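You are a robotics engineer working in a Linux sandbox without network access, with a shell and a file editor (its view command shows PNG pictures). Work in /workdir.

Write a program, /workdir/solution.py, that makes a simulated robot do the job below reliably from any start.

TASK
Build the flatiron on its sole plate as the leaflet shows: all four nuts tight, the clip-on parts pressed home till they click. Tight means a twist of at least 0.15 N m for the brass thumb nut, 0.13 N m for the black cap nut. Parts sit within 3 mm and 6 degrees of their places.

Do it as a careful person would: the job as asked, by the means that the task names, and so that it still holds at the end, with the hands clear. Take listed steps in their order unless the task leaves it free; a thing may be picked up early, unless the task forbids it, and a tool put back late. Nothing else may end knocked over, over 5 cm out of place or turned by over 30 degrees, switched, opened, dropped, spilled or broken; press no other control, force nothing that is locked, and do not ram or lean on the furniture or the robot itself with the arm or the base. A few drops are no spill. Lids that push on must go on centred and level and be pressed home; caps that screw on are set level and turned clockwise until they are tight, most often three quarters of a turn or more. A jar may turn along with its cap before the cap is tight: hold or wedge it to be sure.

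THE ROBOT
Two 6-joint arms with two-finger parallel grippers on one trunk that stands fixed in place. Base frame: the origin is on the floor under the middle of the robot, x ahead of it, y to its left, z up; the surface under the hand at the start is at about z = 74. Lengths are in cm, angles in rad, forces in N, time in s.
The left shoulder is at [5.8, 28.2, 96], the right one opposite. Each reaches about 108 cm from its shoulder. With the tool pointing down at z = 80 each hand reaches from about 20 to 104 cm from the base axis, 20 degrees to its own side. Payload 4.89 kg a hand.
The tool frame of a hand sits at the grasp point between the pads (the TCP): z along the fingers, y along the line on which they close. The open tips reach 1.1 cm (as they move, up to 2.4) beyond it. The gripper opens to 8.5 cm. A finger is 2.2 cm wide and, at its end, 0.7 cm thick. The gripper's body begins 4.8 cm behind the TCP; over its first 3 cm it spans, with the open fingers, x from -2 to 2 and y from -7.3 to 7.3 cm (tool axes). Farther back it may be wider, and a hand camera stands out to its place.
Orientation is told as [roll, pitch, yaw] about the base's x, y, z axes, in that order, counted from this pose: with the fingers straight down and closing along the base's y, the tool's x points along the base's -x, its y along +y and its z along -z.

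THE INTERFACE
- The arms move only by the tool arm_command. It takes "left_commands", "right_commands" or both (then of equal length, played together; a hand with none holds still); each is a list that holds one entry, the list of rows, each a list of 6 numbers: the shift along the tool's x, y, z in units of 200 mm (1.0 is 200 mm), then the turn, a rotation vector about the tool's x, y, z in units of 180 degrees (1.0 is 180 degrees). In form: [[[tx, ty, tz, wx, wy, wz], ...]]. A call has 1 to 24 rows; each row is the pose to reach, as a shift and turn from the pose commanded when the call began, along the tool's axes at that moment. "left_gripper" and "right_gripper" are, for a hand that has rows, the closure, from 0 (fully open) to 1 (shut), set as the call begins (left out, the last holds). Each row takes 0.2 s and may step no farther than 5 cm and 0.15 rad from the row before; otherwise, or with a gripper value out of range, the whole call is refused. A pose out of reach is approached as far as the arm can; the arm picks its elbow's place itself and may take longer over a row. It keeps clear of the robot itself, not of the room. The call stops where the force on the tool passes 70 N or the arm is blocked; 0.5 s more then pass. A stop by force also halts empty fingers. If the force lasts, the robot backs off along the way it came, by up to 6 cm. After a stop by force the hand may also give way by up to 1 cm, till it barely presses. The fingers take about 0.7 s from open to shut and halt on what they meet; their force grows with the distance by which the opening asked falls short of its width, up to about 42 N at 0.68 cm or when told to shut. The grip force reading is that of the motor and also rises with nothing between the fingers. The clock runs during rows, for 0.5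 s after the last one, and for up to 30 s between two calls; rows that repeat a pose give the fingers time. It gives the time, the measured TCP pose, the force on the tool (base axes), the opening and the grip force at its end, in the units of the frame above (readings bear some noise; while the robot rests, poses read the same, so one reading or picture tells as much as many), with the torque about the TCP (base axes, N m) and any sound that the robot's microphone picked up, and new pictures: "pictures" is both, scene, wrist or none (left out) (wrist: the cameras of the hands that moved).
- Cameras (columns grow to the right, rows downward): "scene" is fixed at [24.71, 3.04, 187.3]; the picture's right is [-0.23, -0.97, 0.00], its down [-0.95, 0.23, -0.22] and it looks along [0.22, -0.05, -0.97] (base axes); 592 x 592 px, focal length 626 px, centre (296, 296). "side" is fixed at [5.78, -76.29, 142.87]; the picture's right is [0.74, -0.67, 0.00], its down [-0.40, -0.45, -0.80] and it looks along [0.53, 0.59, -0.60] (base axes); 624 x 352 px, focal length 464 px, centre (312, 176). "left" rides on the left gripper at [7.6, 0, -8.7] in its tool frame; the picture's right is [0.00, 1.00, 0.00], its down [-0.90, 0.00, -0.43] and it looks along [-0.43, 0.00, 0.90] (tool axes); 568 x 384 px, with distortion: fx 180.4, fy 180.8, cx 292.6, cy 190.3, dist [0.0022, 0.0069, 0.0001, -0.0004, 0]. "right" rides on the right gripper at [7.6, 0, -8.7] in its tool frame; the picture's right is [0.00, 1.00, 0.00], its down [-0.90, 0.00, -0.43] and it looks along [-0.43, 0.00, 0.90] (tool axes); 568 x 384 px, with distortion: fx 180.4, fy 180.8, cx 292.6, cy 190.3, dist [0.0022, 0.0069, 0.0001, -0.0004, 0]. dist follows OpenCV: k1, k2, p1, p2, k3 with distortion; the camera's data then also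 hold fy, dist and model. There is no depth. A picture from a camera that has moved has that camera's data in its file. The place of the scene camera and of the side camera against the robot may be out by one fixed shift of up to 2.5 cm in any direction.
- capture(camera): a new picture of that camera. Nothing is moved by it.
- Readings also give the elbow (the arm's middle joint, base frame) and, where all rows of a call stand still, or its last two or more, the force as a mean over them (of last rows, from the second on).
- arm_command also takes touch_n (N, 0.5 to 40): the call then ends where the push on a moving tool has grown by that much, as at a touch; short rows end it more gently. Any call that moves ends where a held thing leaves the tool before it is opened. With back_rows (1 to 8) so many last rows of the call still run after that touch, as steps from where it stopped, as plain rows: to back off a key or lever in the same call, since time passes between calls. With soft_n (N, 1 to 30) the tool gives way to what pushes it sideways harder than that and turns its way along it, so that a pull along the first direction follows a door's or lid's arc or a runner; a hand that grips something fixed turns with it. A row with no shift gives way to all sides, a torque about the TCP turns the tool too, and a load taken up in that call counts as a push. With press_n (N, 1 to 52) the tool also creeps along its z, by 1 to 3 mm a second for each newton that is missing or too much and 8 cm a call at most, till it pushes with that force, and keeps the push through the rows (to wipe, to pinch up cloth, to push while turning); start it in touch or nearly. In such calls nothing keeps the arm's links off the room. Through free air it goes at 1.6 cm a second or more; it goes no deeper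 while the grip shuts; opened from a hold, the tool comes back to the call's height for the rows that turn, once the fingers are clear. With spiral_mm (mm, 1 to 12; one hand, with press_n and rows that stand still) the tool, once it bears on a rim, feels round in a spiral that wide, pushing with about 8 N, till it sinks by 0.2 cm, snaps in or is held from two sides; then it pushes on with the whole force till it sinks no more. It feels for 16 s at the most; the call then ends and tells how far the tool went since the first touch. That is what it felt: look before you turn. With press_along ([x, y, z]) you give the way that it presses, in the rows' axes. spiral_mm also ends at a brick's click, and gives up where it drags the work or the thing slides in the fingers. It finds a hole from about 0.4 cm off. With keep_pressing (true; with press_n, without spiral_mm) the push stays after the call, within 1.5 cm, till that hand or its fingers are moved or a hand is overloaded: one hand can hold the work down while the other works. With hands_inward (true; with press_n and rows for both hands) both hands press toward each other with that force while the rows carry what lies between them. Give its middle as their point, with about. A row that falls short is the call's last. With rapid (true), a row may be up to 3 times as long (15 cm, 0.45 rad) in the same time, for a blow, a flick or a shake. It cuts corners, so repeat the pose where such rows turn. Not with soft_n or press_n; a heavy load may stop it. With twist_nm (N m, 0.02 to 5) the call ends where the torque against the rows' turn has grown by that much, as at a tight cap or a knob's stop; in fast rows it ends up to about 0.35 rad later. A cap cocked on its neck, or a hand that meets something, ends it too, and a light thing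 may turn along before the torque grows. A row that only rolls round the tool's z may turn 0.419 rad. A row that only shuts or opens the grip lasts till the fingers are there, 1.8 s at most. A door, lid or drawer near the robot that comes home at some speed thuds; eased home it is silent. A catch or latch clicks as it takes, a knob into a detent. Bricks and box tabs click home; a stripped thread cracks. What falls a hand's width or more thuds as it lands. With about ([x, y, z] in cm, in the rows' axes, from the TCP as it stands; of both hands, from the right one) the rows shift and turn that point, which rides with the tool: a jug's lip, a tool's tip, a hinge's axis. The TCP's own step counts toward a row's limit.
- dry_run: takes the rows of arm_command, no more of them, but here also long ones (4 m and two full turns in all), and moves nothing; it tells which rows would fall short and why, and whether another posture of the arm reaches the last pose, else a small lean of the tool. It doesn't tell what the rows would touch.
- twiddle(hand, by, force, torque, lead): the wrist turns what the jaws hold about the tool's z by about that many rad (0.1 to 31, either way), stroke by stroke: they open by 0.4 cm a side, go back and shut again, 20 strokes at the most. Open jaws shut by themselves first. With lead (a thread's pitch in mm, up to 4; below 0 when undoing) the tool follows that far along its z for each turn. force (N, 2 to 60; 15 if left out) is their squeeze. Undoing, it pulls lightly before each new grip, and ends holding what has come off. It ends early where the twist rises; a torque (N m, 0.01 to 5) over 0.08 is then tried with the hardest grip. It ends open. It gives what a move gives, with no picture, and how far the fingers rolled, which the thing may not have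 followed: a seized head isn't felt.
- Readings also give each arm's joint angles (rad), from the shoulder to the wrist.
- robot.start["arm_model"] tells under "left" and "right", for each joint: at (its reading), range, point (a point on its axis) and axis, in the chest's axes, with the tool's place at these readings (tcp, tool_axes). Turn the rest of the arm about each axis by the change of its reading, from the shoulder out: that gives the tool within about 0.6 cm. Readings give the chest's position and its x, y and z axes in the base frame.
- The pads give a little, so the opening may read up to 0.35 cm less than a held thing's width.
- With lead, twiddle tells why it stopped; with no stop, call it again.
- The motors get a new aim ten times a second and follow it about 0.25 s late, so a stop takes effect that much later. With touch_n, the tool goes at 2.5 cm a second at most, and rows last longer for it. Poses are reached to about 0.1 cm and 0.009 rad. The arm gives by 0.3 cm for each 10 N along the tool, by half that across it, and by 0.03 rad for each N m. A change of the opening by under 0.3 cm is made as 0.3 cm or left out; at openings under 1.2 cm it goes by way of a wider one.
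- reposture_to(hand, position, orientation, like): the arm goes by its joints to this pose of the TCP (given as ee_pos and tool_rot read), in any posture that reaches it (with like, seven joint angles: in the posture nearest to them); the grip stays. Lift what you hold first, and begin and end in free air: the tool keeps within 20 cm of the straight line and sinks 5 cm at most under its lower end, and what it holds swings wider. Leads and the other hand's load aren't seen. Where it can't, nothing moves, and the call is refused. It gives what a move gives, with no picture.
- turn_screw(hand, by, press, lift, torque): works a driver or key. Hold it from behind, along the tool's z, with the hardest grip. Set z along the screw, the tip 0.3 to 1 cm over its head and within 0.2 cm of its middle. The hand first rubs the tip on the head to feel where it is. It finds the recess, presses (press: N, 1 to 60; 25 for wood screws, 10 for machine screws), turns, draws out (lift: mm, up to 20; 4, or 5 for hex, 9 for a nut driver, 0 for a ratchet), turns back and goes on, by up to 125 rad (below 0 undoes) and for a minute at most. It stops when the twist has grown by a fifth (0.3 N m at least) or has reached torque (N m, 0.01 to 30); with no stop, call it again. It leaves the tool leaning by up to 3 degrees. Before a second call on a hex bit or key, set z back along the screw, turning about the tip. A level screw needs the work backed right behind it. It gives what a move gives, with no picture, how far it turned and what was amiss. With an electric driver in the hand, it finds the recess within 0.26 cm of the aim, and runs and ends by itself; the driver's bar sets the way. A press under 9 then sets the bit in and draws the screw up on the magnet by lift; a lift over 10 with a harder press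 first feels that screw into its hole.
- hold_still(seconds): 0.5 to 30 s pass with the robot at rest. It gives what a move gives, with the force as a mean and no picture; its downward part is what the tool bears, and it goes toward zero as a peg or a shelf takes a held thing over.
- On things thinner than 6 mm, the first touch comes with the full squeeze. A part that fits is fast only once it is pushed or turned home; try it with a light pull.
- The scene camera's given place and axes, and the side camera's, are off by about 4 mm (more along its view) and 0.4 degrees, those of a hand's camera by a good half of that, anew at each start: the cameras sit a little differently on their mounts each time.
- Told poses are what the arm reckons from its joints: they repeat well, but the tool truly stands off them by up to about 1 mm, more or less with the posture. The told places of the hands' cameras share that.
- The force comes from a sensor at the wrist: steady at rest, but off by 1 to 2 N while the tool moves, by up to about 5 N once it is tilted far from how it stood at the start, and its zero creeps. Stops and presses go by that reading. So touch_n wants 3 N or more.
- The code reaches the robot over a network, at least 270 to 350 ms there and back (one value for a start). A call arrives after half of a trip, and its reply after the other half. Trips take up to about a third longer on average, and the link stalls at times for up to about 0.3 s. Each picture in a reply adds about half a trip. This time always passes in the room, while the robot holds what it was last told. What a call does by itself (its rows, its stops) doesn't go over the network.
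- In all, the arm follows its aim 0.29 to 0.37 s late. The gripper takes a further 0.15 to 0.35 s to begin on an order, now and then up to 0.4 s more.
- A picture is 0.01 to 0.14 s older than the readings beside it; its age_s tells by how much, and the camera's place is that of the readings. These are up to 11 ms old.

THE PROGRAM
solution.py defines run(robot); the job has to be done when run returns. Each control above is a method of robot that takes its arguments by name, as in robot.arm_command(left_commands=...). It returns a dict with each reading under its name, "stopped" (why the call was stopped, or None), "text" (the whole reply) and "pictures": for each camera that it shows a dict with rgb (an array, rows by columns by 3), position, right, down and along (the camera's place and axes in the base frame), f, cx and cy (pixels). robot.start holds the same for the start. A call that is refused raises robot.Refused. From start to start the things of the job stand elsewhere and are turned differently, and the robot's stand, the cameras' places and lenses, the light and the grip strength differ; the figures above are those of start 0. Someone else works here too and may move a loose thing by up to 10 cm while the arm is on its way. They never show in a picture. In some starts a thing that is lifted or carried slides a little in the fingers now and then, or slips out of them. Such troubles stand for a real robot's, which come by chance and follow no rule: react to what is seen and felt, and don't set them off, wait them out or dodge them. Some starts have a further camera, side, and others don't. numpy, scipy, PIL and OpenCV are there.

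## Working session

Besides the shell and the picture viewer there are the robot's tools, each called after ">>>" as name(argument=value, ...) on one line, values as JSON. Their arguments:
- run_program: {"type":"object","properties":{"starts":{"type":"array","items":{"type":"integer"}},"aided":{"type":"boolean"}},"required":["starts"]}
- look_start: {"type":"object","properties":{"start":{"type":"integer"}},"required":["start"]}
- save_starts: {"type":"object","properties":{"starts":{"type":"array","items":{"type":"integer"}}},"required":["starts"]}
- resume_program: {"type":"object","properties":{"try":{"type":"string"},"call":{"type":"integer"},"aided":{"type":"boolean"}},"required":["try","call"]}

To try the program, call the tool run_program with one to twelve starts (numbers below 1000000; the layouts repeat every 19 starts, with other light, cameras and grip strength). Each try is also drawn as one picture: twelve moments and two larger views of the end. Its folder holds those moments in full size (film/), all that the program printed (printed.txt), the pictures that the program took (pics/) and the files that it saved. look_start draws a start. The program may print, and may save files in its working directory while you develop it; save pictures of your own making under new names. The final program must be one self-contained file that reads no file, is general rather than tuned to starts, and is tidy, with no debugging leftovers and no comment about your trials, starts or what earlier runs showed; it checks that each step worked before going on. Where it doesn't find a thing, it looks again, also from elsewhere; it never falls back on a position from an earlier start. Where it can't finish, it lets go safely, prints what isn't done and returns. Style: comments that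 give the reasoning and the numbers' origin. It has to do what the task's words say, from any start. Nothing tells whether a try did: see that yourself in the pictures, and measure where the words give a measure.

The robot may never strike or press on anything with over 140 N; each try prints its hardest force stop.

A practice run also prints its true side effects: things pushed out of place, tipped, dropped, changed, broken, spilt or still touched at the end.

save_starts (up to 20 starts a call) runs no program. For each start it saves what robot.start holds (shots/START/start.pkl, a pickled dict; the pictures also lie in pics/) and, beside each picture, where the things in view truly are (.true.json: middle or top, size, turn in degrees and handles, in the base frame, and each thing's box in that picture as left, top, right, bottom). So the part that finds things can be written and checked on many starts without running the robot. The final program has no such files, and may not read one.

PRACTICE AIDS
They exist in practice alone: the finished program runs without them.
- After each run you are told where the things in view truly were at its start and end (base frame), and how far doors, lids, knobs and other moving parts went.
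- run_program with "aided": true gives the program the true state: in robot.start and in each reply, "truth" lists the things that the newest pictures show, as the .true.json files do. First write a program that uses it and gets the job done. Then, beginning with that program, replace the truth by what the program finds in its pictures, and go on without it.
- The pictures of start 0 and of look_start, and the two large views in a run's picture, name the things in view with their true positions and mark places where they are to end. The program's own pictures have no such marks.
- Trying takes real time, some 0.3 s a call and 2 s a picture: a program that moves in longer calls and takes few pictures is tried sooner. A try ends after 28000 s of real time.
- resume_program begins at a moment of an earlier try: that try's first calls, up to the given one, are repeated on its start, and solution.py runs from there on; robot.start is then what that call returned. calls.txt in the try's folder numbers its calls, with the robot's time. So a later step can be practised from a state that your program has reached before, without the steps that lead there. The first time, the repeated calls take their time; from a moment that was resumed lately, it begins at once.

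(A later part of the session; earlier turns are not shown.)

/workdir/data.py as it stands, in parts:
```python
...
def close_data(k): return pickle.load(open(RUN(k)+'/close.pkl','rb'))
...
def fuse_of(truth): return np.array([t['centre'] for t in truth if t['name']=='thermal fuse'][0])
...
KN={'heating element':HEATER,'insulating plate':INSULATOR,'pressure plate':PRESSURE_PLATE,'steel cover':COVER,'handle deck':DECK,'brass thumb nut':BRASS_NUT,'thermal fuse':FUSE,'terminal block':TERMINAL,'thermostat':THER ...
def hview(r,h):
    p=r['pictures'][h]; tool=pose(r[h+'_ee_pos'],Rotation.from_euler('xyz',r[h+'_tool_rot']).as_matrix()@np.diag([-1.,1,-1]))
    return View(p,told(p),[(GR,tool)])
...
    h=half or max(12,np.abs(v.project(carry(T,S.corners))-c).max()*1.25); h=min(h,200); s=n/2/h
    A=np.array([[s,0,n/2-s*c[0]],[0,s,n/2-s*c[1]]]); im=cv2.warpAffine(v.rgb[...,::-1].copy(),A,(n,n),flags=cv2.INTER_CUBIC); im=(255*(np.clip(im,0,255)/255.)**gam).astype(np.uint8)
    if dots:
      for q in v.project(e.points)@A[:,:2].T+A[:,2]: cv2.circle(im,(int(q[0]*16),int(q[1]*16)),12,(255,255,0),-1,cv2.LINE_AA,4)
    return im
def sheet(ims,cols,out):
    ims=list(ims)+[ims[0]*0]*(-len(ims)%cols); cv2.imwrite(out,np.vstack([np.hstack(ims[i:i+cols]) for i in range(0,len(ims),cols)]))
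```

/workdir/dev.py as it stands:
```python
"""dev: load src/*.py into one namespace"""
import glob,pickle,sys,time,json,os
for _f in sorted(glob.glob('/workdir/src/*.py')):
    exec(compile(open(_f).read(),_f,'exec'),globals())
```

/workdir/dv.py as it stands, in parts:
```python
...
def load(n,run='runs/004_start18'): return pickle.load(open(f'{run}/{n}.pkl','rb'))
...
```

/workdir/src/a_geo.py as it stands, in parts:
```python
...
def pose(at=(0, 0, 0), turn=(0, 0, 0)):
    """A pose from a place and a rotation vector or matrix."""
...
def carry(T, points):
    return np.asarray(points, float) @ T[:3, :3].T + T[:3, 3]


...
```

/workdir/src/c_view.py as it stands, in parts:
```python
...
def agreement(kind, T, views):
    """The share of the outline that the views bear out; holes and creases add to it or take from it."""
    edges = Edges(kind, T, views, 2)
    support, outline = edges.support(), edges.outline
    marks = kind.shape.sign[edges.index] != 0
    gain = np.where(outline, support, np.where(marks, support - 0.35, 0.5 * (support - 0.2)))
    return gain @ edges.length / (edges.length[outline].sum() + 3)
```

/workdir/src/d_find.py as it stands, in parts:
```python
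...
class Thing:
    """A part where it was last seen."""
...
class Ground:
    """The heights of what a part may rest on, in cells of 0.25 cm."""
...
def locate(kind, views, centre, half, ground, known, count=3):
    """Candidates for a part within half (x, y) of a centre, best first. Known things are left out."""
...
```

```bash
cd /workdir && cat data.py t6.py collector.py mot.py; sed -n 1,200p calib_dims.py | head -120
```

```text
import os; os.environ['OMP_NUM_THREADS']=os.environ['OPENBLAS_NUM_THREADS']='1'
from dev import *
cv2.setNumThreads(1)
np.set_printoptions(precision=3,suppress=True,linewidth=170)
def RUN(k): return f'/workdir/runs/007_start{k}' if k<12 else f'/workdir/runs/008_start{k}'
def survey_data(k): return pickle.load(open(RUN(k)+'/survey.pkl','rb'))
def close_data(k): return pickle.load(open(RUN(k)+'/close.pkl','rb'))
def told(p): return pose(p['position'],Rotation.from_matrix(np.c_[p['right'],p['down'],p['along']]).as_matrix())
def fuse_of(truth): return np.array([t['centre'] for t in truth if t['name']=='thermal fuse'][0])
MOUNT0=pose((7.577,0,-8.687),Rotation.from_matrix(np.array([[0,1,0],[-.9028,0,-.43],[-.43,0,.9028]]).T).as_matrix())
GR=Shape([box((-1.2,1.2),(s*4.2,s*7.5)[::s],(-7,1.15)) for s in (1,-1)]+[box((-2.2,2.2),(-7.5,7.5),(-12,-3.5))])
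KN={'heating element':HEATER,'insulating plate':INSULATOR,'pressure plate':PRESSURE_PLATE,'steel cover':COVER,'handle deck':DECK,'brass thumb nut':BRASS_NUT,'thermal fuse':FUSE,'terminal block':TERMINAL,'thermostat':THERMOSTAT,'black cap nut':CAP_NUT,'heat dial':DIAL,'iron handle':HANDLE,'heel rest':HEEL_REST,'cord guard':CORD_GUARD,'lamp':LAMP}
def hview(r,h):
    p=r['pictures'][h]; tool=pose(r[h+'_ee_pos'],Rotation.from_euler('xyz',r[h+'_tool_rot']).as_matrix()@np.diag([-1.,1,-1]))
    return View(p,told(p),[(GR,tool)])
def overlay(K,T,v,n=300,half=None,gam=.7,dots=True):
    S=K.shape; c=v.project(carry(T,S.middle)); e=Edges(K,T,[v],2)
    h=half or max(12,np.abs(v.project(carry(T,S.corners))-c).max()*1.25); h=min(h,200); s=n/2/h
    A=np.array([[s,0,n/2-s*c[0]],[0,s,n/2-s*c[1]]]); im=cv2.warpAffine(v.rgb[...,::-1].copy(),A,(n,n),flags=cv2.INTER_CUBIC); im=(255*(np.clip(im,0,255)/255.)**gam).astype(np.uint8)
    if dots:
      for q in v.project(e.points)@A[:,:2].T+A[:,2]: cv2.circle(im,(int(q[0]*16),int(q[1]*16)),12,(255,255,0),-1,cv2.LINE_AA,4)
    return im
def sheet(ims,cols,out):
    ims=list(ims)+[ims[0]*0]*(-len(ims)%cols); cv2.imwrite(out,np.vstack([np.hstack(ims[i:i+cols]) for i in range(0,len(ims),cols)]))
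from data import *
from multiprocessing import Pool
ORDER=[HANDLE,COVER,DECK,INSULATOR,PRESSURE_PLATE,HEATER,HEEL_REST,DIAL,THERMOSTAT,FUSE,LAMP,BRASS_NUT,BRASS_NUT,CAP_NUT,CAP_NUT,CORD_GUARD,TERMINAL]
def scene(k):
    s=survey_data(k); p=s[0]['pictures']['scene']; v=View(p,told(p)); tr=s[0]['truth']; f=fuse_of(tr)
    B=find_board(v); Bt=pose((f[0]+10.5,f[1]-2.95,BOARD_TOP))
    B=fit(BOARD,B,[v],(.005,.005,.1,1,1,2),(3,2,2)); v.camera=Bt@inv(B)@v.camera
    return v,Bt,tr
def job(k):
    t0=time.process_time(); v,B,tr=scene(k); out=[]; res=[]
    th=find_all(ORDER,[v],B[:2,3]+[2,2.5],(25,50.5),Ground(B),[(SOLE.shape,B@SOLE_ON_BOARD),(LEAFLET,find_leaflet(v,B))])
    for x in th:
        tt=[t for t in tr if KN[t['name']] is x.kind]; d=min([norm(x.centre[:2]-t['centre'][:2]) for t in tt] or [0]); res.append((x.kind.name,d,x.score,x.match,x.T))
        if d>.5: out.append(f'{k} {x.kind.name} off {d:.1f} at {x.centre} ({x.score:.2f},{x.match:.2f}) {[(t["centre"],t["tilt"]) for t in tt]}')
    for K in set(ORDER):
        if sum(x.kind is K for x in th)<ORDER.count(K): out.append(f'{k} {K.name} missing')
    return out,res,time.process_time()-t0
if __name__=='__main__':
    R=Pool(2).map(job,range(19)); pickle.dump(R,open('sv.pkl','wb')); print([round(r[2],1) for r in R])
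    for o,_,_ in R:
        if o: print('\n'.join(o))
    for K in dict.fromkeys(ORDER):
        g=[x for _,r,_ in R for x in r if x[0]==K.name]; q=lambda a,p=[0,15,50]: np.percentile(a,p).round(2)
        if g: print(f'{K.name:17}','d',q([x[1] for x in g],[50,90]),'score',q([x[2] for x in g]),'match',q([x[3] for x in g]))
import sys; sys.path.insert(0,'/workdir')
from mot import *
def both(robot,L,A,pl,pr,**kw):
    n=int(np.ceil(max(np.linalg.norm(pl-L.cp),np.linalg.norm(pr-A.cp))/10))+1
    s=(1-np.cos(np.arange(1,n+1)/n*np.pi))/2*.5+.5*np.arange(1,n+1)/n
    rl=L.rows([(L.cp+(pl-L.cp)*k,L.cR) for k in s]); rr=A.rows([(A.cp+(pr-A.cp)*k,A.cR) for k in s])
    r=robot.arm_command(left_commands=[rl+rl[-1:]],right_commands=[rr+rr[-1:]],rapid=True,**kw)
    L.cp=np.array(pl,float);A.cp=np.array(pr,float);L.take(r);A.take(r)
    if r['stopped']: print(r['stopped'])
    return r
def run(robot):
    t0=time.time()
    L=Arm(robot,'left'); A=Arm(robot,'right')
    f=[t['centre'] for t in robot.start['truth'] if t['name']=='thermal fuse'][0]
    out=[]; PK=np.array([30,72,108.]),np.array([30,-72,108.])
    r=both(robot,L,A,*PK,pictures='scene'); out.append(r); truth=r['truth']; sc=r['pictures']['scene']
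    for x,y in ((0,36),(22,36),(22,14),(0,14)):
        r=both(robot,L,A,np.array([f[0]+x+3,f[1]-2+y,94]),np.array([f[0]+x+3,f[1]-2-y,94]),pictures='wrist'); out.append(r)
        truth=truth+[t for t in r['truth'] if all(t['centre']!=u['centre'] for u in truth)]
    pickle.dump(out,open('survey.pkl','wb'))
    def bp(p,u,v,z):
        d=p['along']+p['right']*(u+.5-p['cx'])/p['f']+p['down']*(v+.5-p['cy'])/p['f']
        return p['position']+d*(z-p['position'][2])/d[2]
    best=(0,None)
    for r in out[1:]:
        for p in r['pictures'].values():
            im=cv2.GaussianBlur(p['rgb'].astype(np.float32),(0,0),1.2); s=im[...,0]-2*im[...,1]+.7*im[...,2]
            s[230:]=0; s[(im[...,1]-im[...,2])>.25*(im[...,0]-im[...,1])]=0
            v,u=np.unravel_index(s.argmax(),s.shape); c=bp(p,u,v,75.7)
            if s.max()>best[0] and c[0]<f[0]+35: best=(s.max(),c)
    truth.append(dict(name='lamp',centre=list(best[1]),foot_top_z=[74.9,76.3],size=[1.3]*3))
    obst=[(np.array(t['centre'][:2]),max(t['size'])/2,t['foot_top_z'][1]) for t in truth]+[(np.array([f[0]+12.1,f[1]-2.2]),5,81)]
    close=[]
    for a,sg in ((L,1),(A,-1)):
        if sg==1: both(robot,L,A,L.cp,PK[1])
        else: both(robot,L,A,PK[0],np.array([f[0]+10,f[1]-20,95]))
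        for t in sorted(truth,key=lambda t:-sg*t['centre'][1]):
            c=np.array(t['centre'])
            if (c[1]>f[1]-2)!=(sg==1) or t['name'] in('insulating plate',): continue
            big=max(t['size'])>10; k=1.3 if big else 1
            P=[np.array([c[0]+7.6+x*k,c[1]+y*k]) for x,y in((-7,0),(0,7.5),(0,-7.5))]
            z=max([t['foot_top_z'][1]+(9 if big else 3)]+[top+2 for o,rad,top in obst for p in P+[(P[1]+P[2])/2] if np.linalg.norm(o-p)<rad+6.5])
            a.go([a.cp[0],a.cp[1],max(a.cp[2],85,z)]) if a.cp[2]<84.9 else None
            a.go([*P[0],max(z,85)]); vs=[]
            for p in P:
                a.go([*p,z],step=3); r=a.go(pictures='wrist'); vs.append(r)
                if r['stopped']: print(r['stopped'])
            close.append((t,a.h,vs))
        a.go([a.cp[0],a.cp[1],95])
    pickle.dump((truth,close),open('close.pkl','wb')); print(time.strftime('%X',time.gmtime(t0)),time.time()-t0)
import numpy as np, pickle, cv2, time, os, sys
from scipy.spatial.transform import Rotation as Rot
R0=np.diag([-1.,1,-1])
def rot(r=0,p=0,y=0): return Rot.from_euler('xyz',[r,p,y]).as_matrix()@R0
def rv(v): return Rot.from_rotvec(v).as_matrix()
class Arm:
    def __init__(s,robot,h):
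        s.robot=robot; s.h=h; s.take(robot.start); s.sync()
    def take(s,r):
        s.r=r; s.p=np.array(r[s.h+'_ee_pos']); s.R=rot(*r[s.h+'_tool_rot']); s.w=r[s.h+'_gripper_width']; s.f=np.array(r[s.h+'_wrist_force'])
    def sync(s): s.cp=s.p.copy(); s.cR=s.R.copy()
    def rows(s,poses):
        return [list(s.cR.T@(p-s.cp)/20)+list(Rot.from_matrix(s.cR.T@R).as_rotvec()/np.pi) for p,R in poses]
    def go(s,p=None,R=None,step=4.,astep=.14,grip=None,**kw):
        p=s.cp.copy() if p is None else np.array(p,float); R=s.cR if R is None else R
        w=Rot.from_matrix(s.cR.T@R).as_rotvec(); d=p-s.cp
        n=int(max(1,np.ceil(np.linalg.norm(d)/step),np.ceil(np.linalg.norm(w)/astep)))
        poses=[(s.cp+d*k/n,s.cR@rv(w*k/n)) for k in range(1,n+1)]
        while poses:
            c,poses=poses[:20],poses[20:]
            a={s.h+'_commands':[s.rows(c)]}
            if grip is not None: a[s.h+'_gripper']=grip
            r=s.robot.arm_command(**a,**kw); s.take(r)
            if r['stopped']: s.sync(); break
            s.cp,s.cR=c[-1]
        return r
    def pic(s,name=None):
        r=s.robot.capture(camera=s.h); p=r['pictures'][s.h]
        if name:
            p=dict(p); p['tcp']=s.p; p['R']=s.R; p['truth']=r.get('truth'); p['w']=s.w
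            pickle.dump(p,open(name+'.pkl','wb'))
        return p
from dev import *
import dv
np.set_printoptions(precision=3,suppress=True,linewidth=170)
MOUNT=pose((7.577,0,-8.687),np.array([[0,1,0],[-.9028,0,-.43],[-.43,0,.9028]]).T); MOUNT[:3,:3]=Rotation.from_matrix(MOUNT[:3,:3]).as_matrix()
GR=Shape([box((-1.2,1.2),(s*4.2,s*7.5)[::s],(-7,1.15)) for s in (1,-1)]+[box((-2.2,2.2),(-7.5,7.5),(-12,-3.5))])
def hole(r,z,x=0,up=1,sign=-1): return (ring(r,z,x,sides=12),EZ*up,sign)
def slab(a,b,c,h,z0,z1,pw,co=.5,no=.2): return np.vstack([iron_outline(a,b,c,h,z,pw,co,no) for z in (z0,z1)])
def sole_o(d,z,k=''):
    o=iron_outline(d['rear'+k],d['bend'+k],d['tip'+k],d['half'+k],z,d['pw'+k],d['co'+k],d['no'+k]); o[[0,1,13,14],1]*=d['tap'+k]; return o
def rect(x0,x1,y0,y1,z): return (np.array([[x0,y0,z],[x1,y0,z],[x1,y1,z],[x0,y1,z]]),EZ,0)
M={}
def model(n,views,T,free,**d):
    def deco(f): M[n]=dict(views=views,T=T,d=d,f=f,free=free)
    return deco
D=np.radians
def P(x,y,z,yaw): return pose((x,y,z),(0,0,D(yaw)))
FL=[2,3,4,5]; AL=list(range(6))
@model('ins',['ins','heat'],P(60.5,21.3,76.2,-90),FL,rear=-7.6,bend=-1.5,tip=7.6,half=3,pw=2,co=.5,no=.2,r=.42,s=4.4)
def _(d): return [slab(d['rear'],d['bend'],d['tip'],d['half'],-.4,0,d['pw'],d['co'],d['no'])],[hole(d['r'],0,x) for x in(-d['s'],d['s'])]
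@model('deck',['deck'],P(58.8,-36.7,76.5,-90),FL,rear=-8,bend=0,tip=9.4,half=3,pw=2,co=.5,no=.2,r=.28,s=4.4,r0=.42,a=-7,b=6.8,r2=.3,t=.7)
def _(d): return [slab(d['rear'],d['bend'],d['tip'],d['half'],-d['t'],0,d['pw'],d['co'],d['no'])],[hole(d['r'],0,x) for x in(-d['s'],d['s'])]+[hole(d['r0'],0),hole(d['r2'],0,d['a']),hole(d['r2'],0,d['b'])]
@model('pp',['ppR','ppF'],P(75.3,10.2,75.5,-113),FL,rear=-7.6,bend=-1.5,tip=7.6,half=3,r=.42,s=4.4,t=.6,fx0=-3.6,fx1=-.4,fy0=-2.9,fy1=-1.4,fz=.6)
def _(d): return [slab(d['rear'],d['bend'],d['tip'],d['half'],-d['t'],0,2),box((d['fx0'],d['fx1']),(d['fy0'],d['fy1']),(-.1,d['fz']))],[hole(d['r'],0,x) for x in(-d['s'],d['s'])]
@model('sole',['soleR','soleF','cap'],P(62.8,-8.1,75.7,-89),FL,rear=-8.8,bend=-3.5,tip=11.8,half=5,pw=2,co=.5,no=.2,tap=.98,t=.8)
def _(d): return [np.vstack([sole_o(d,z) for z in (-d['t'],0)])],[]
@model('cover',['cover','dial','deck'],P(75.45,-43.05,78.4,44),FL,rear=-8.6,bend=-3.5,tip=11,half=4.85,pw=2,co=.5,no=.2,tap=.98,rearT=-8.2,bendT=-3.5,tipT=10.3,halfT=4.25,pwT=2,coT=.5,noT=.2,tapT=.98,r=.28,r0=.42,s=4.4,t=3.5)
def _(d): return [np.vstack([sole_o(d,-d['t']),sole_o(d,0,'T')])],[hole(d['r'],0,x) for x in(-d['s'],d['s'])]+[hole(d['r0'],0)]
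@model('brass',['brass','lamp'],P(55.2,10.7,76,-132),FL,r=1.12,h=1.1,r0=.4)
def _(d): return [lathe([(d['r'],-d['h']),(d['r'],0)],sides=12)],[hole(d['r0'],0)]
@model('capU',['capU'],P(41.2,-15.6,75.6,57),FL,r=.95,h=1.3,r0=.26)
def _(d): return [lathe([(d['r'],-d['h']),(d['r'],0)],sides=12)],[hole(d['r0'],0)]
@model('cap',['cap','fuse','lamp','term'],P(54.3,-2.3,74.9,177),FL,r=.95,h=1.3,r1=.7,h1=1.55)
def _(d): return [lathe([(d['r'],0),(d['r'],d['h']),(d['r1'],d['h1'])],sides=12)],[]
@model('lamp',['lamp','brass','cap'],P(52.3,5.55,74.9,0),[3,4,5],r=.62,h=1.,r1=.4,h1=1.4)
def _(d): return [lathe([(d['r'],0),(d['r'],d['h']),(d['r1'],d['h1'])])],[]
@model('dial',['dial','heel'],P(77.8,-26.9,76.2,0),[3,4,5],r=2.,h=1.3)
def _(d): return [lathe([(d['r'],-d['h']),(d['r'],0)])],[]
@model('term',['term','fuse'],P(52.8,-12.1,75.45,60),FL,a=1.7,b=.68,c=.55)
def _(d): return [box((-d['a'],d['a']),(-d['b'],d['b']),(-d['c'],d['c']))],[]
@model('fuse',['fuse','cap'],P(50.5,-5.5,76.15,0)@turned(x=PI/2),[0,1,3,4,5],r=.45,h=1.3)
def _(d): return [lathe([(d['r']-.08,-d['h']),(d['r'],.08-d['h']),(d['r'],d['h']-.08),(d['r']-.08,d['h'])])],[]
@model('heel',['heel','dial'],P(70.1,-23.5,75.6,31),FL,a=2.7,b=1.8,c=.7)
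def _(d): return [box((-d['a'],d['a']),(-d['b'],d['b']),(-d['c'],d['c']))],[]
def views(names,X):
    out=[]
    for n in names:
        for k in range(5):
            key=f'{n}{k}'
            if key not in VC:
                p=dv.load(key); cam=pose(p['position']-[.07,-.025,.106],Rotation.from_matrix(np.c_[p['right'],p['down'],p['along']]).as_matrix())
                tool=between(pose(p['tcp'],p['R']),cam@inv(MOUNT),.5)
                VC[key]=View(p,tool@MOUNT,[(GR,tool)]); VC[key].tool=tool; VC[key].key=key
            v=VC[key]; v.camera=v.tool@X; out.append(v)
    return out
VC={}
def step(d): return pose(d[3:],d[:3])
def run(names,X,sched,fixX=False,pr=.15):
  for m in M.values(): m.setdefault('d0',dict(m['d']))
  for it,(reach,width,dims) in enumerate(sched):
    cols=7; lay={}
    for n in names: lay[n]=cols; cols+=6+len(M[n]['d'])
    H=np.zeros((cols,cols)); g=np.zeros(cols); st={}
    for n in names:
        m=M[n]; pc,mk=m['f'](m['d']); S=Shape(pc,mk,creases=m.get('cr',True)); a,b,s=S.ends; dP=[]
        for k in m['d']:
            d=dict(m['d']); d[k]+=1e-3; pc2,mk2=m['f'](d); V=(np.vstack(list(pc2)+[q[0] for q in mk2])-S.vertices)/1e-3
            dP.append(V[a]*(1-s)+V[b]*s)
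        dP=np.stack(dP,-1); rr=[];ww=[]
        for v in views(m['views'],X):
            e=Edges(S,m['T'],v,reach)
            if not e.count: continue
            r,c=e.nearest(width); w=c*e.length/(1+(r/(width*.5))**2)**2
            go=e.slope@m['T'][:3,:3]; gc=e.slope@v.camera[:3,:3]; Xc=carry(inv(v.camera),e.points)
            J=np.zeros((e.count,cols)); J[:,:6]=-np.c_[np.cross(Xc,gc),gc]; o=lay[n]
            J[:,o:o+6]=np.c_[np.cross(S.points[e.index],go),go]
            if dims: J[:,o+6:o+6+dP.shape[2]]=(go[:,None]@dP[e.index])[:,0]
            H+=J.T@(J*w[:,None]); g+=J.T@(w*r); rr.append(r); ww.append(w)
        rr=np.concatenate(rr);ww=np.concatenate(ww); st[n]=np.sqrt((ww*rr**2).sum()/ww.sum())
        o=lay[n]
        for k in range(6): H[o+k,o+k]+=1 if k in m['free'] else 1e12
        for j,k in enumerate(m['d']): H[o+6+j,o+6+j]+=1/pr**2; g[o+6+j]+=(m['d0'][k]-m['d'][k])/pr**2
    H[range(7),range(7)]+=1e12 if fixX else 1
    x=np.linalg.solve(H,g); X=X@step(x[:6])
    for n in names:
        m=M[n]; o=lay[n]; m['T']=m['T']@step(x[o:o+6])
        for j,k in enumerate(m['d']): m['d'][k]+=x[o+6+j]
  dX=inv(MOUNT)@X; print('X',X[:3,3],np.degrees(rotvec(dX)))
  for n in names: m=M[n]; print(n,f'{st[n]:.2f}',m['T'][:3,3],np.degrees(rotvec(m['T'])),' '.join(f'{k}={v:.3f}' for k,v in m['d'].items()))
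  return X
def overlay(S,T,v,n=380,half=None):
    c=v.project(carry(T,S.middle)); e=Edges(S,T,v,2)
    h=half or max(12,np.abs(v.project(carry(T,S.corners))-c).max()*1.15); h=min(h,200); s=n/2/h
    A=np.array([[s,0,n/2-s*c[0]],[0,s,n/2-s*c[1]]]); im=cv2.warpAffine(v.rgb[...,::-1].copy(),A,(n,n),flags=cv2.INTER_CUBIC); im=(255*(im/255.)**.7).astype(np.uint8)
    if e.count:
        for q in e.uv@A[:,:2].T+A[:,2]: cv2.circle(im,(int(q[0]*16),int(q[1]*16)),14,(255,255,0),-1,cv2.LINE_AA,4)
    return im
def show(names,X,out,idx=range(5)):
    cv2.imwrite(out,np.vstack([np.hstack([overlay(Shape(*M[n]['f'](M[n]['d']),creases=M[n].get('cr',True)),M[n]['T'],views(M[n]['views'],X)[i]) for i in idx]) for n in names]))
if __name__=='__main__':
    N=[n for n in M if n not in('term','heel')]
    X=run(N,MOUNT,[(8,5,0)]*4+[(5,3,0)]*2+[(4,2,1)]*4+[(3,1.2,1)]*5)
    pickle.dump(X,open('X18.pkl','wb'))
    show(['sole','cover','pp','cap'],X,'v/a.png')
```

View /workdir/start0/pics/000_scene.png

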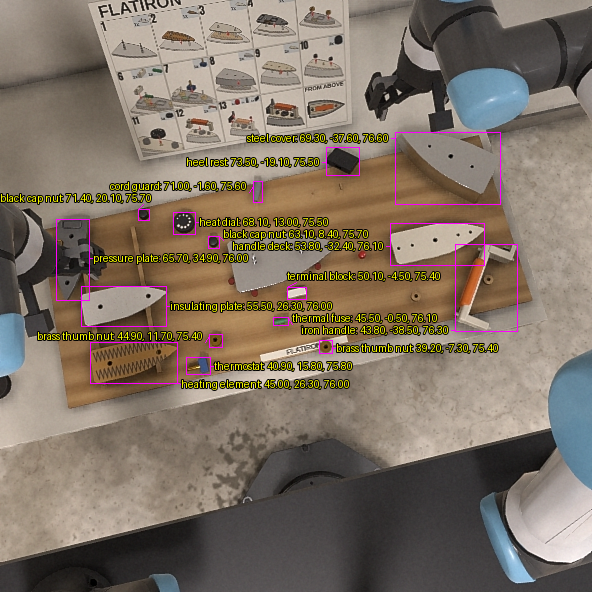

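```bash
cd /workdir && cat > t8.py <<'EOF'
from data import *
from multiprocessing import Pool
SV=pickle.load(open('sv.pkl','rb'))
KK={k.name:k for k in KN.values()}
def job(k):
    truth,close=close_data(k); f=fuse_of(truth); B=pose((f[0]+10.5,f[1]-2.95,BOARD_TOP)); G=Ground(B); out=[]
    things=[Thing(KK[r[0]],r[4]) for r in SV[k][1]]
    for t,h,vs in close:
        K=KN[t['name']]; views=[hview(r,h) for r in vs]; t0=time.process_time()
        tt=[x for r in vs[-1:] for x in r['truth'] if x['name']==t['name']]
        tt=min(tt,key=lambda x:norm(np.subtract(x['centre'],t['centre']))) if tt else t
        me=min([x for x in things if x.kind is K],key=lambda x:norm(x.centre-t['centre']))
        known=[x.screen for x in things if x is not me]+[(SOLE.shape,B@SOLE_ON_BOARD)]
        c=locate(K,views,np.array(tt['centre'][:2]),(2,2),G,[],1)
        if not c: out.append((k,K.name,None,tt)); continue
        x=c[0]; per=[agreement(K,x.T,[v]) for v in views]
        cl=carry(x.T,K.shape.corners); cen=(cl.min(0)+cl.max(0))/2
        out.append((k,K.name,x.T,tt,x.score,per,cen-tt['centre'],time.process_time()-t0,h,len(out)))
    return out
if __name__=='__main__':
    R=sum(Pool(2).map(job,range(19)),[]); pickle.dump(R,open('cl.pkl','wb'))
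    for K in KK:
        g=[r for r in R if r[1]==K and r[2] is not None]; q=lambda a,p=[0,15,50]: np.percentile(a,p).round(2)
        if g: print(f'{K:17}',len(g),'d',q([norm(r[6]) for r in g],[50,90,100]),'score',q([r[4] for r in g]),'minview',q([min(r[5]) for r in g]),'t',q([r[7] for r in g],[50,100]))
    for r in R:
        if r[2] is None: print('none',r[0],r[1],r[3]['centre']); continue
        tilt=np.degrees(np.arccos(r[2][2,2]))
        if norm(r[6])>.6 or r[4]<.6 or ('tilt' in r[3] and abs(tilt-r[3]['tilt'])>10): print(r[0],r[9],r[1],r[6],round(r[4],2),np.round(r[5],2),round(tilt),r[3].get('tilt'))
EOF
time python t8.py
```

```text
heating element   19 d [0.35 0.46 0.58] score [0.68 0.75 0.85] minview [0.34 0.63 0.77] t [0.12 0.13]
pressure plate    19 d [1.26 1.47 1.53] score [0.45 0.6  0.66] minview [0.25 0.51 0.6 ] t [0.16 0.21]
cover             19 d [1.65 2.28 2.48] score [0.4  0.42 0.5 ] minview [0.29 0.33 0.41] t [0.14 0.15]
deck              19 d [0.32 0.57 0.64] score [0.6  0.82 0.96] minview [0.25 0.62 0.86] t [0.16 0.18]
brass nut         38 d [0.32 0.45 0.58] score [0.28 0.8  0.94] minview [-0.14  0.59  0.85] t [0.07 0.09]
fuse              19 d [0.33 0.39 0.44] score [0.67 0.76 0.84] minview [0.   0.56 0.77] t [0.06 0.07]
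terminal block    19 d [0.31 0.45 0.49] score [0.5  0.57 0.66] minview [0.38 0.44 0.54] t [0.13 0.16]
thermostat        19 d [0.39 0.68 0.75] score [0.63 0.68 0.74] minview [0.52 0.6  0.67] t [0.23 0.25]
cap nut           38 d [0.31 0.46 0.56] score [0.53 0.58 0.66] minview [0.   0.47 0.59] t [0.08 0.09]
dial              19 d [0.44 0.5  0.51] score [0.43 0.65 0.86] minview [0.34 0.61 0.7 ] t [0.18 0.22]
handle            19 d [0.33 0.81 0.97] score [0.43 0.55 0.62] minview [0.36 0.48 0.53] t [0.57 0.66]
heel rest         19 d [0.33 0.56 0.64] score [0.27 0.41 0.53] minview [0.08 0.29 0.47] t [0.17 0.2 ]
cord guard        19 d [0.27 0.51 0.61] score [0.32 0.59 0.64] minview [0.19 0.51 0.55] t [0.09 0.11]
lamp              18 d [0.68 1.3  1.53] score [0.36 0.65 0.74] minview [0.25 0.51 0.65] t [0.08 0.09]
0 0 pressure plate [ 0.317 -0.757 -0.44 ] 0.67 [0.71 0.69 0.61] 10 11
0 7 fuse [ 0.099  0.169 -0.27 ] 0.82 [0.88 0.87 0.68] 91 0
0 9 handle [-0.943 -0.235  0.062] 0.64 [0.67 0.58 0.68] 90 90
0 10 cover [-1.813 -1.684  0.071] 0.47 [0.39 0.48 0.55] 1 0
0 12 heel rest [-0.09  -0.293 -0.244] 0.27 [0.4  0.27 0.17] 88 100
0 13 lamp [0.323 0.539 0.041] 0.85 [0.87 0.77 0.82] 0 None
1 2 pressure plate [-0.897 -0.622 -0.247] 0.74 [0.78 0.61 0.82] 0 0
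1 5 fuse [ 0.015  0.094 -0.21 ] 0.88 [0.82 0.85 0.89] 90 0
1 6 handle [ 0.053 -0.129  0.277] 0.56 [0.61 0.55 0.52] 90 90
1 8 cover [ 0.366 -0.247  0.321] 0.4 [0.36 0.33 0.51] 1 0
1 9 cord guard [-0.094 -0.146  0.404] 0.58 [0.59 0.55 0.57] 96 97
1 11 heel rest [ 0.124 -0.163  0.127] 0.59 [0.57 0.6  0.57] 89 90
2 0 dial [0.077 0.257 0.03 ] 0.65 [0.65 0.62 0.66] 177 0
2 3 pressure plate [-0.88   0.962 -0.134] 0.72 [0.79 0.65 0.72] 9 9
2 6 fuse [0.099 0.251 0.107] 0.9 [0.89 0.84 0.92] 91 0
2 7 cover [0.014 0.151 0.153] 0.48 [0.54 0.29 0.6 ] 1 0
2 9 cord guard [-0.105  0.121 -0.045] 0.32 [0.23 0.53 0.19] 96 97
2 10 handle [-0.037  0.096  0.027] 0.53 [0.67 0.59 0.36] 90 90
2 11 heel rest [0.043 0.045 0.04 ] 0.29 [0.08 0.36 0.37] 72 90
2 12 lamp [ 0.619 -0.277 -0.026] 0.61 [0.86 0.69 0.29] 2 None
3 0 pressure plate [ 0.864  1.246 -0.21 ] 0.61 [0.59 0.67 0.54] 0 0
3 3 thermostat [ 0.36   0.629 -0.205] 0.67 [0.68 0.69 0.64] 91 90
3 4 cap nut [ 0.164  0.249 -0.24 ] 0.58 [0.59 0.   0.56] 3 0
3 5 heel rest [ 0.194  0.147 -0.381] 0.45 [0.42 0.27 0.58] 91 90
3 8 fuse [ 0.151  0.321 -0.129] 0.8 [0.6  0.   0.82] 89 0
3 10 handle [ 0.048 -0.043  0.02 ] 0.59 [0.65 0.53 0.59] 105 105
3 11 cover [-1.786  0.607  0.123] 0.53 [0.41 0.62 0.55] 0 0
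4 1 pressure plate [ 0.616 -0.96  -0.549] 0.65 [0.64 0.68 0.6 ] 14 14
4 6 fuse [ 0.069  0.075 -0.126] 0.87 [0.85 0.82 0.88] 91 0
4 7 cover [1.17  1.726 0.191] 0.42 [0.43 0.46 0.36] 0 0
4 10 handle [ 0.456  0.084 -0.043] 0.43 [0.45 0.37 0.46] 75 67
4 11 heel rest [ 0.417  0.105 -0.014] 0.59 [0.69 0.55 0.54] 86 90
5 3 pressure plate [ 0.908 -0.853 -0.161] 0.63 [0.71 0.57 0.62] 0 0
5 8 lamp [ 0.169  0.626 -0.21 ] 0.81 [0.88 0.74 0.76] 2 None
5 9 fuse [ 0.105 -0.059 -0.086] 0.9 [0.89 0.84 0.9 ] 91 0
5 10 handle [-0.003 -0.256 -0.088] 0.54 [0.52 0.46 0.62] 92 90
5 11 cover [-0.945  1.672 -0.076] 0.42 [0.33 0.53 0.41] 0 0
5 13 terminal block [ 0.061 -0.191 -0.209] 0.51 [0.63 0.4  0.51] 89 90
5 14 heel rest [ 0.071 -0.162 -0.28 ] 0.56 [0.66 0.5  0.53] 90 90
6 0 pressure plate [-0.561 -0.915 -0.437] 0.61 [0.81 0.44 0.58] 1 0
6 2 cap nut [ 0.061  0.055 -0.401] 0.59 [0.63 0.54 0.59] 1 0
6 3 lamp [ 0.393 -0.409 -1.423] 0.36 [0.39 0.25 0.42] 74 None
6 8 dial [ 0.056  0.027 -0.462] 0.65 [0.62 0.64 0.66] 152 26
6 9 heel rest [ 0.137  0.013 -0.622] 0.61 [0.5  0.53 0.79] 95 90
6 10 fuse [ 0.082  0.057 -0.348] 0.8 [0.77 0.79 0.78] 91 0
6 12 cover [0.06  0.033 0.336] 0.5 [0.42 0.49 0.56] 0 0
6 14 thermostat [-0.25  -0.439  0.329] 0.82 [0.84 0.8  0.8 ] 89 90
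7 1 pressure plate [-0.991 -0.37   0.041] 0.65 [0.7  0.56 0.68] 1 0
7 4 terminal block [0.09  0.08  0.064] 0.6 [0.65 0.52 0.63] 90 90
7 5 fuse [0.08  0.076 0.107] 0.89 [0.85 0.88 0.86] 91 0
7 8 cover [-0.558  1.544 -0.106] 0.53 [0.53 0.51 0.54] 0 0
7 15 heel rest [ 0.239 -0.132 -0.18 ] 0.51 [0.58 0.47 0.5 ] 90 90
8 0 pressure plate [-0.955 -0.68  -0.602] 0.59 [0.59 0.53 0.64] 9 8
8 4 cap nut [ 0.143 -0.246 -0.319] 0.6 [0.73 0.47 0.6 ] 1 0
8 5 dial [ 0.153 -0.242 -0.419] 0.73 [0.8  0.7  0.68] 176 0
8 6 terminal block [ 0.072 -0.256 -0.362] 0.5 [0.49 0.61 0.38] 95 90
8 7 fuse [ 0.139 -0.243 -0.299] 0.69 [0.84 0.56 0.65] 89 0
8 8 cover [0.048 0.318 0.074] 0.6 [0.65 0.57 0.58] 1 0
8 10 handle [0.712 0.359 0.001] 0.64 [0.69 0.59 0.63] 91 90
8 11 lamp [ 0.017  0.916 -0.038] 0.8 [0.91 0.73 0.73] 2 None
8 13 heel rest [0.008 0.382 0.071] 0.53 [0.55 0.55 0.49] 86 90
9 0 pressure plate [-1.105  0.926 -0.17 ] 0.7 [0.75 0.72 0.64] 7 7
9 3 thermostat [-0.723 -0.216  0.002] 0.84 [0.82 0.8  0.86] 89 90
9 5 lamp [-0.332 -1.361 -0.078] 0.77 [0.76 0.64 0.83] 2 None
9 6 dial [-0.377 -0.1   -0.064] 0.75 [0.84 0.67 0.75] 177 0
9 8 fuse [-0.379 -0.079  0.047] 0.84 [0.9  0.74 0.85] 89 0
9 9 cover [-0.44  -0.749  0.435] 0.56 [0.7  0.4  0.51] 0 0
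9 10 deck [-0.057  0.374  0.486] 1.06 [1.13 1.06 0.97] 0 0
9 11 handle [-0.393  0.289  0.434] 0.64 [0.67 0.6  0.65] 89 90
9 14 cord guard [0.082 0.244 0.552] 0.82 [0.86 0.69 0.89] 97 97
10 0 pressure plate [-0.607  1.377 -0.076] 0.59 [0.69 0.47 0.61] 9 13
10 3 cap nut [-0.145  0.123  0.134] 0.58 [0.72 0.44 0.6 ] 3 0
10 4 heel rest [-0.152  0.133  0.005] 0.52 [0.55 0.55 0.45] 93 90
10 5 fuse [-0.148  0.139  0.224] 0.73 [0.85 0.88 0.45] 89 0
10 6 brass nut [-0.058  0.046  0.192] 0.28 [-0.14 -0.1   1.15] 5 0
10 8 cover [-1.87   0.692  0.43 ] 0.49 [0.35 0.54 0.56] 0 0
10 11 thermostat [-0.466  0.154  0.433] 0.81 [0.93 0.77 0.75] 89 90
none 10 lamp [np.float64(75.05386105400292), np.float64(-17.691054230148062), np.float64(75.7)]
11 1 pressure plate [ 0.674  0.372 -0.213] 0.75 [0.71 0.76 0.76] 4 4
11 6 fuse [-0.092  0.047 -0.058] 0.86 [0.85 0.86 0.82] 90 0
11 7 cover [-1.392 -0.231  0.049] 0.56 [0.41 0.51 0.76] 0 0
11 10 heel rest [-0.035  0.294 -0.129] 0.56 [0.68 0.48 0.55] 89 90
11 15 lamp [ 0.027 -0.997 -0.05 ] 0.73 [0.86 0.6  0.71] 1 None
12 0 pressure plate [ 0.29  -0.907 -0.473] 0.73 [0.77 0.67 0.75] 1 0
12 2 cap nut [ 0.014 -0.15  -0.45 ] 0.58 [0.62 0.49 0.61] 3 0
12 3 dial [-0.047 -0.109 -0.463] 0.86 [0.77 0.88 0.85] 178 0
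12 6 heel rest [-0.037 -0.144 -0.615] 0.58 [0.52 0.58 0.62] 94 90
12 7 fuse [ 0.017 -0.124 -0.427] 0.89 [0.88 0.83 0.88] 89 0
12 8 lamp [-0.141 -0.383 -0.536] 0.8 [0.78 0.75 0.8 ] 1 None
12 10 cover [2.032 0.808 0.538] 0.43 [0.38 0.45 0.46] 1 0
12 11 deck [ 0.213 -0.025  0.604] 0.78 [0.86 0.54 0.94] 1 0
12 13 handle [ 0.256 -0.355  0.526] 0.59 [0.62 0.52 0.64] 89 90
13 4 heel rest [0.014 0.002 0.122] 0.35 [0.36 0.3  0.37] 89 90
13 5 lamp [0.267 1.053 0.052] 0.79 [0.81 0.7  0.8 ] 1 None
13 6 fuse [0.004 0.095 0.164] 0.87 [0.88 0.8  0.88] 90 0
13 10 thermostat [-0.162 -0.607 -0.201] 0.86 [0.79 0.78 0.96] 90 90
14 0 pressure plate [ 0.898  0.828 -0.708] 0.66 [0.63 0.76 0.58] 8 8
14 3 cap nut [ 0.283 -0.134 -0.248] 0.57 [0.57 0.51 0.6 ] 0 0
14 4 dial [ 0.318 -0.163 -0.31 ] 0.76 [0.77 0.71 0.77] 176 0
14 5 heel rest [ 0.308 -0.178 -0.409] 0.52 [0.56 0.43 0.56] 88 90
14 6 cord guard [ 0.296 -0.063 -0.095] 0.6 [0.64 0.52 0.62] 97 97
14 7 fuse [ 0.277 -0.162 -0.22 ] 0.81 [0.85 0.72 0.82] 91 0
14 8 cover [-0.645 -0.539 -0.282] 0.52 [0.49 0.41 0.66] 1 0
14 10 handle [ 0.68  -0.187 -0.464] 0.61 [0.69 0.54 0.62] 94 94
14 13 cap nut [ 0.243 -0.26  -0.254] 0.58 [0.71 0.55 0.49] 2 0
15 1 pressure plate [-0.3    0.502 -0.589] 0.66 [0.64 0.65 0.68] 7 7
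15 3 lamp [ 0.188 -1.124 -0.531] 0.62 [0.74 0.64 0.47] 3 None
15 5 fuse [-0.091 -0.09  -0.369] 0.79 [0.83 0.72 0.79] 90 0
15 9 terminal block [-0.096 -0.05   0.197] 0.54 [0.54 0.61 0.45] 95 90
15 10 heel rest [-0.131  0.038  0.022] 0.45 [0.63 0.46 0.3 ] 112 109
16 0 pressure plate [-0.958  1.031 -0.324] 0.45 [0.49 0.62 0.25] 8 7
16 2 cap nut [-0.095  0.267 -0.097] 0.53 [0.6  0.51 0.48] 3 0
16 5 dial [-0.169  0.25  -0.414] 0.43 [0.34 0.37 0.54] 171 28
16 6 cord guard [-0.014  0.213 -0.029] 0.56 [0.67 0.48 0.54] 95 97
16 7 fuse [-0.149  0.271 -0.07 ] 0.78 [0.73 0.77 0.78] 89 0
16 8 cover [ 1.734  1.633 -0.018] 0.44 [0.44 0.42 0.44] 0 0
16 14 heel rest [ 0.279  0.136 -0.196] 0.44 [0.44 0.51 0.36] 94 90
16 15 lamp [ 0.141 -0.733 -0.141] 0.74 [0.82 0.69 0.7 ] 1 None
17 0 cap nut [ 0.181  0.035 -0.338] 0.56 [0.64 0.62 0.42] 3 0
17 1 pressure plate [-0.61  -0.94  -0.411] 0.76 [0.95 0.73 0.61] 7 6
17 4 dial [ 0.179  0.025 -0.41 ] 0.79 [0.82 0.79 0.73] 176 0
17 7 fuse [ 0.192  0.066 -0.261] 0.67 [0.83 0.63 0.53] 88 0
17 8 cover [-1.931  1.131  0.28 ] 0.56 [0.41 0.68 0.6 ] 7 7
18 2 pressure plate [ 1.384  0.332 -0.309] 0.66 [0.69 0.69 0.59] 0 0
18 5 fuse [ 0.254 -0.053 -0.255] 0.92 [0.89 0.87 0.92] 91 0
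18 6 cover [-1.38  -1.597 -0.063] 0.4 [0.32 0.45 0.43] 0 0
18 8 handle [ 0.062 -0.141 -0.021] 0.57 [0.69 0.49 0.52] 1 0
18 10 dial [ 0.057 -0.105 -0.123] 0.62 [0.7  0.56 0.61] 177 0
18 11 heel rest [ 0.045 -0.053 -0.195] 0.53 [0.47 0.55 0.56] 87 90
18 15 terminal block [ 0.063 -0.125 -0.033] 0.59 [0.58 0.61 0.54] 88 90
real	0m26.182s
user	0m47.808s
sys	0m1.304s
```

```bash
cd /workdir && cat > t9.py <<'EOF'
from data import *
R=pickle.load(open('cl.pkl','rb')); KK={k.name:k for k in KN.values()}
ims=[]
for a in sys.argv[1:]:
    k,i=map(int,a.split(',')); r=[r for r in R if r[0]==k and r[2] is not None and r[9]==i][0]
    t,h,vs=close_data(k)[1][i]
    ims+=[overlay(KK[r[1]],r[2],hview(v,h),260) for v in vs]
sheet(ims,6,'v/a.png')
EOF
python t9.py 0,12 2,11 13,4 1,8 2,9 4,10 16,5 2,0 6,3 10,6
```

```text
(no output)
```

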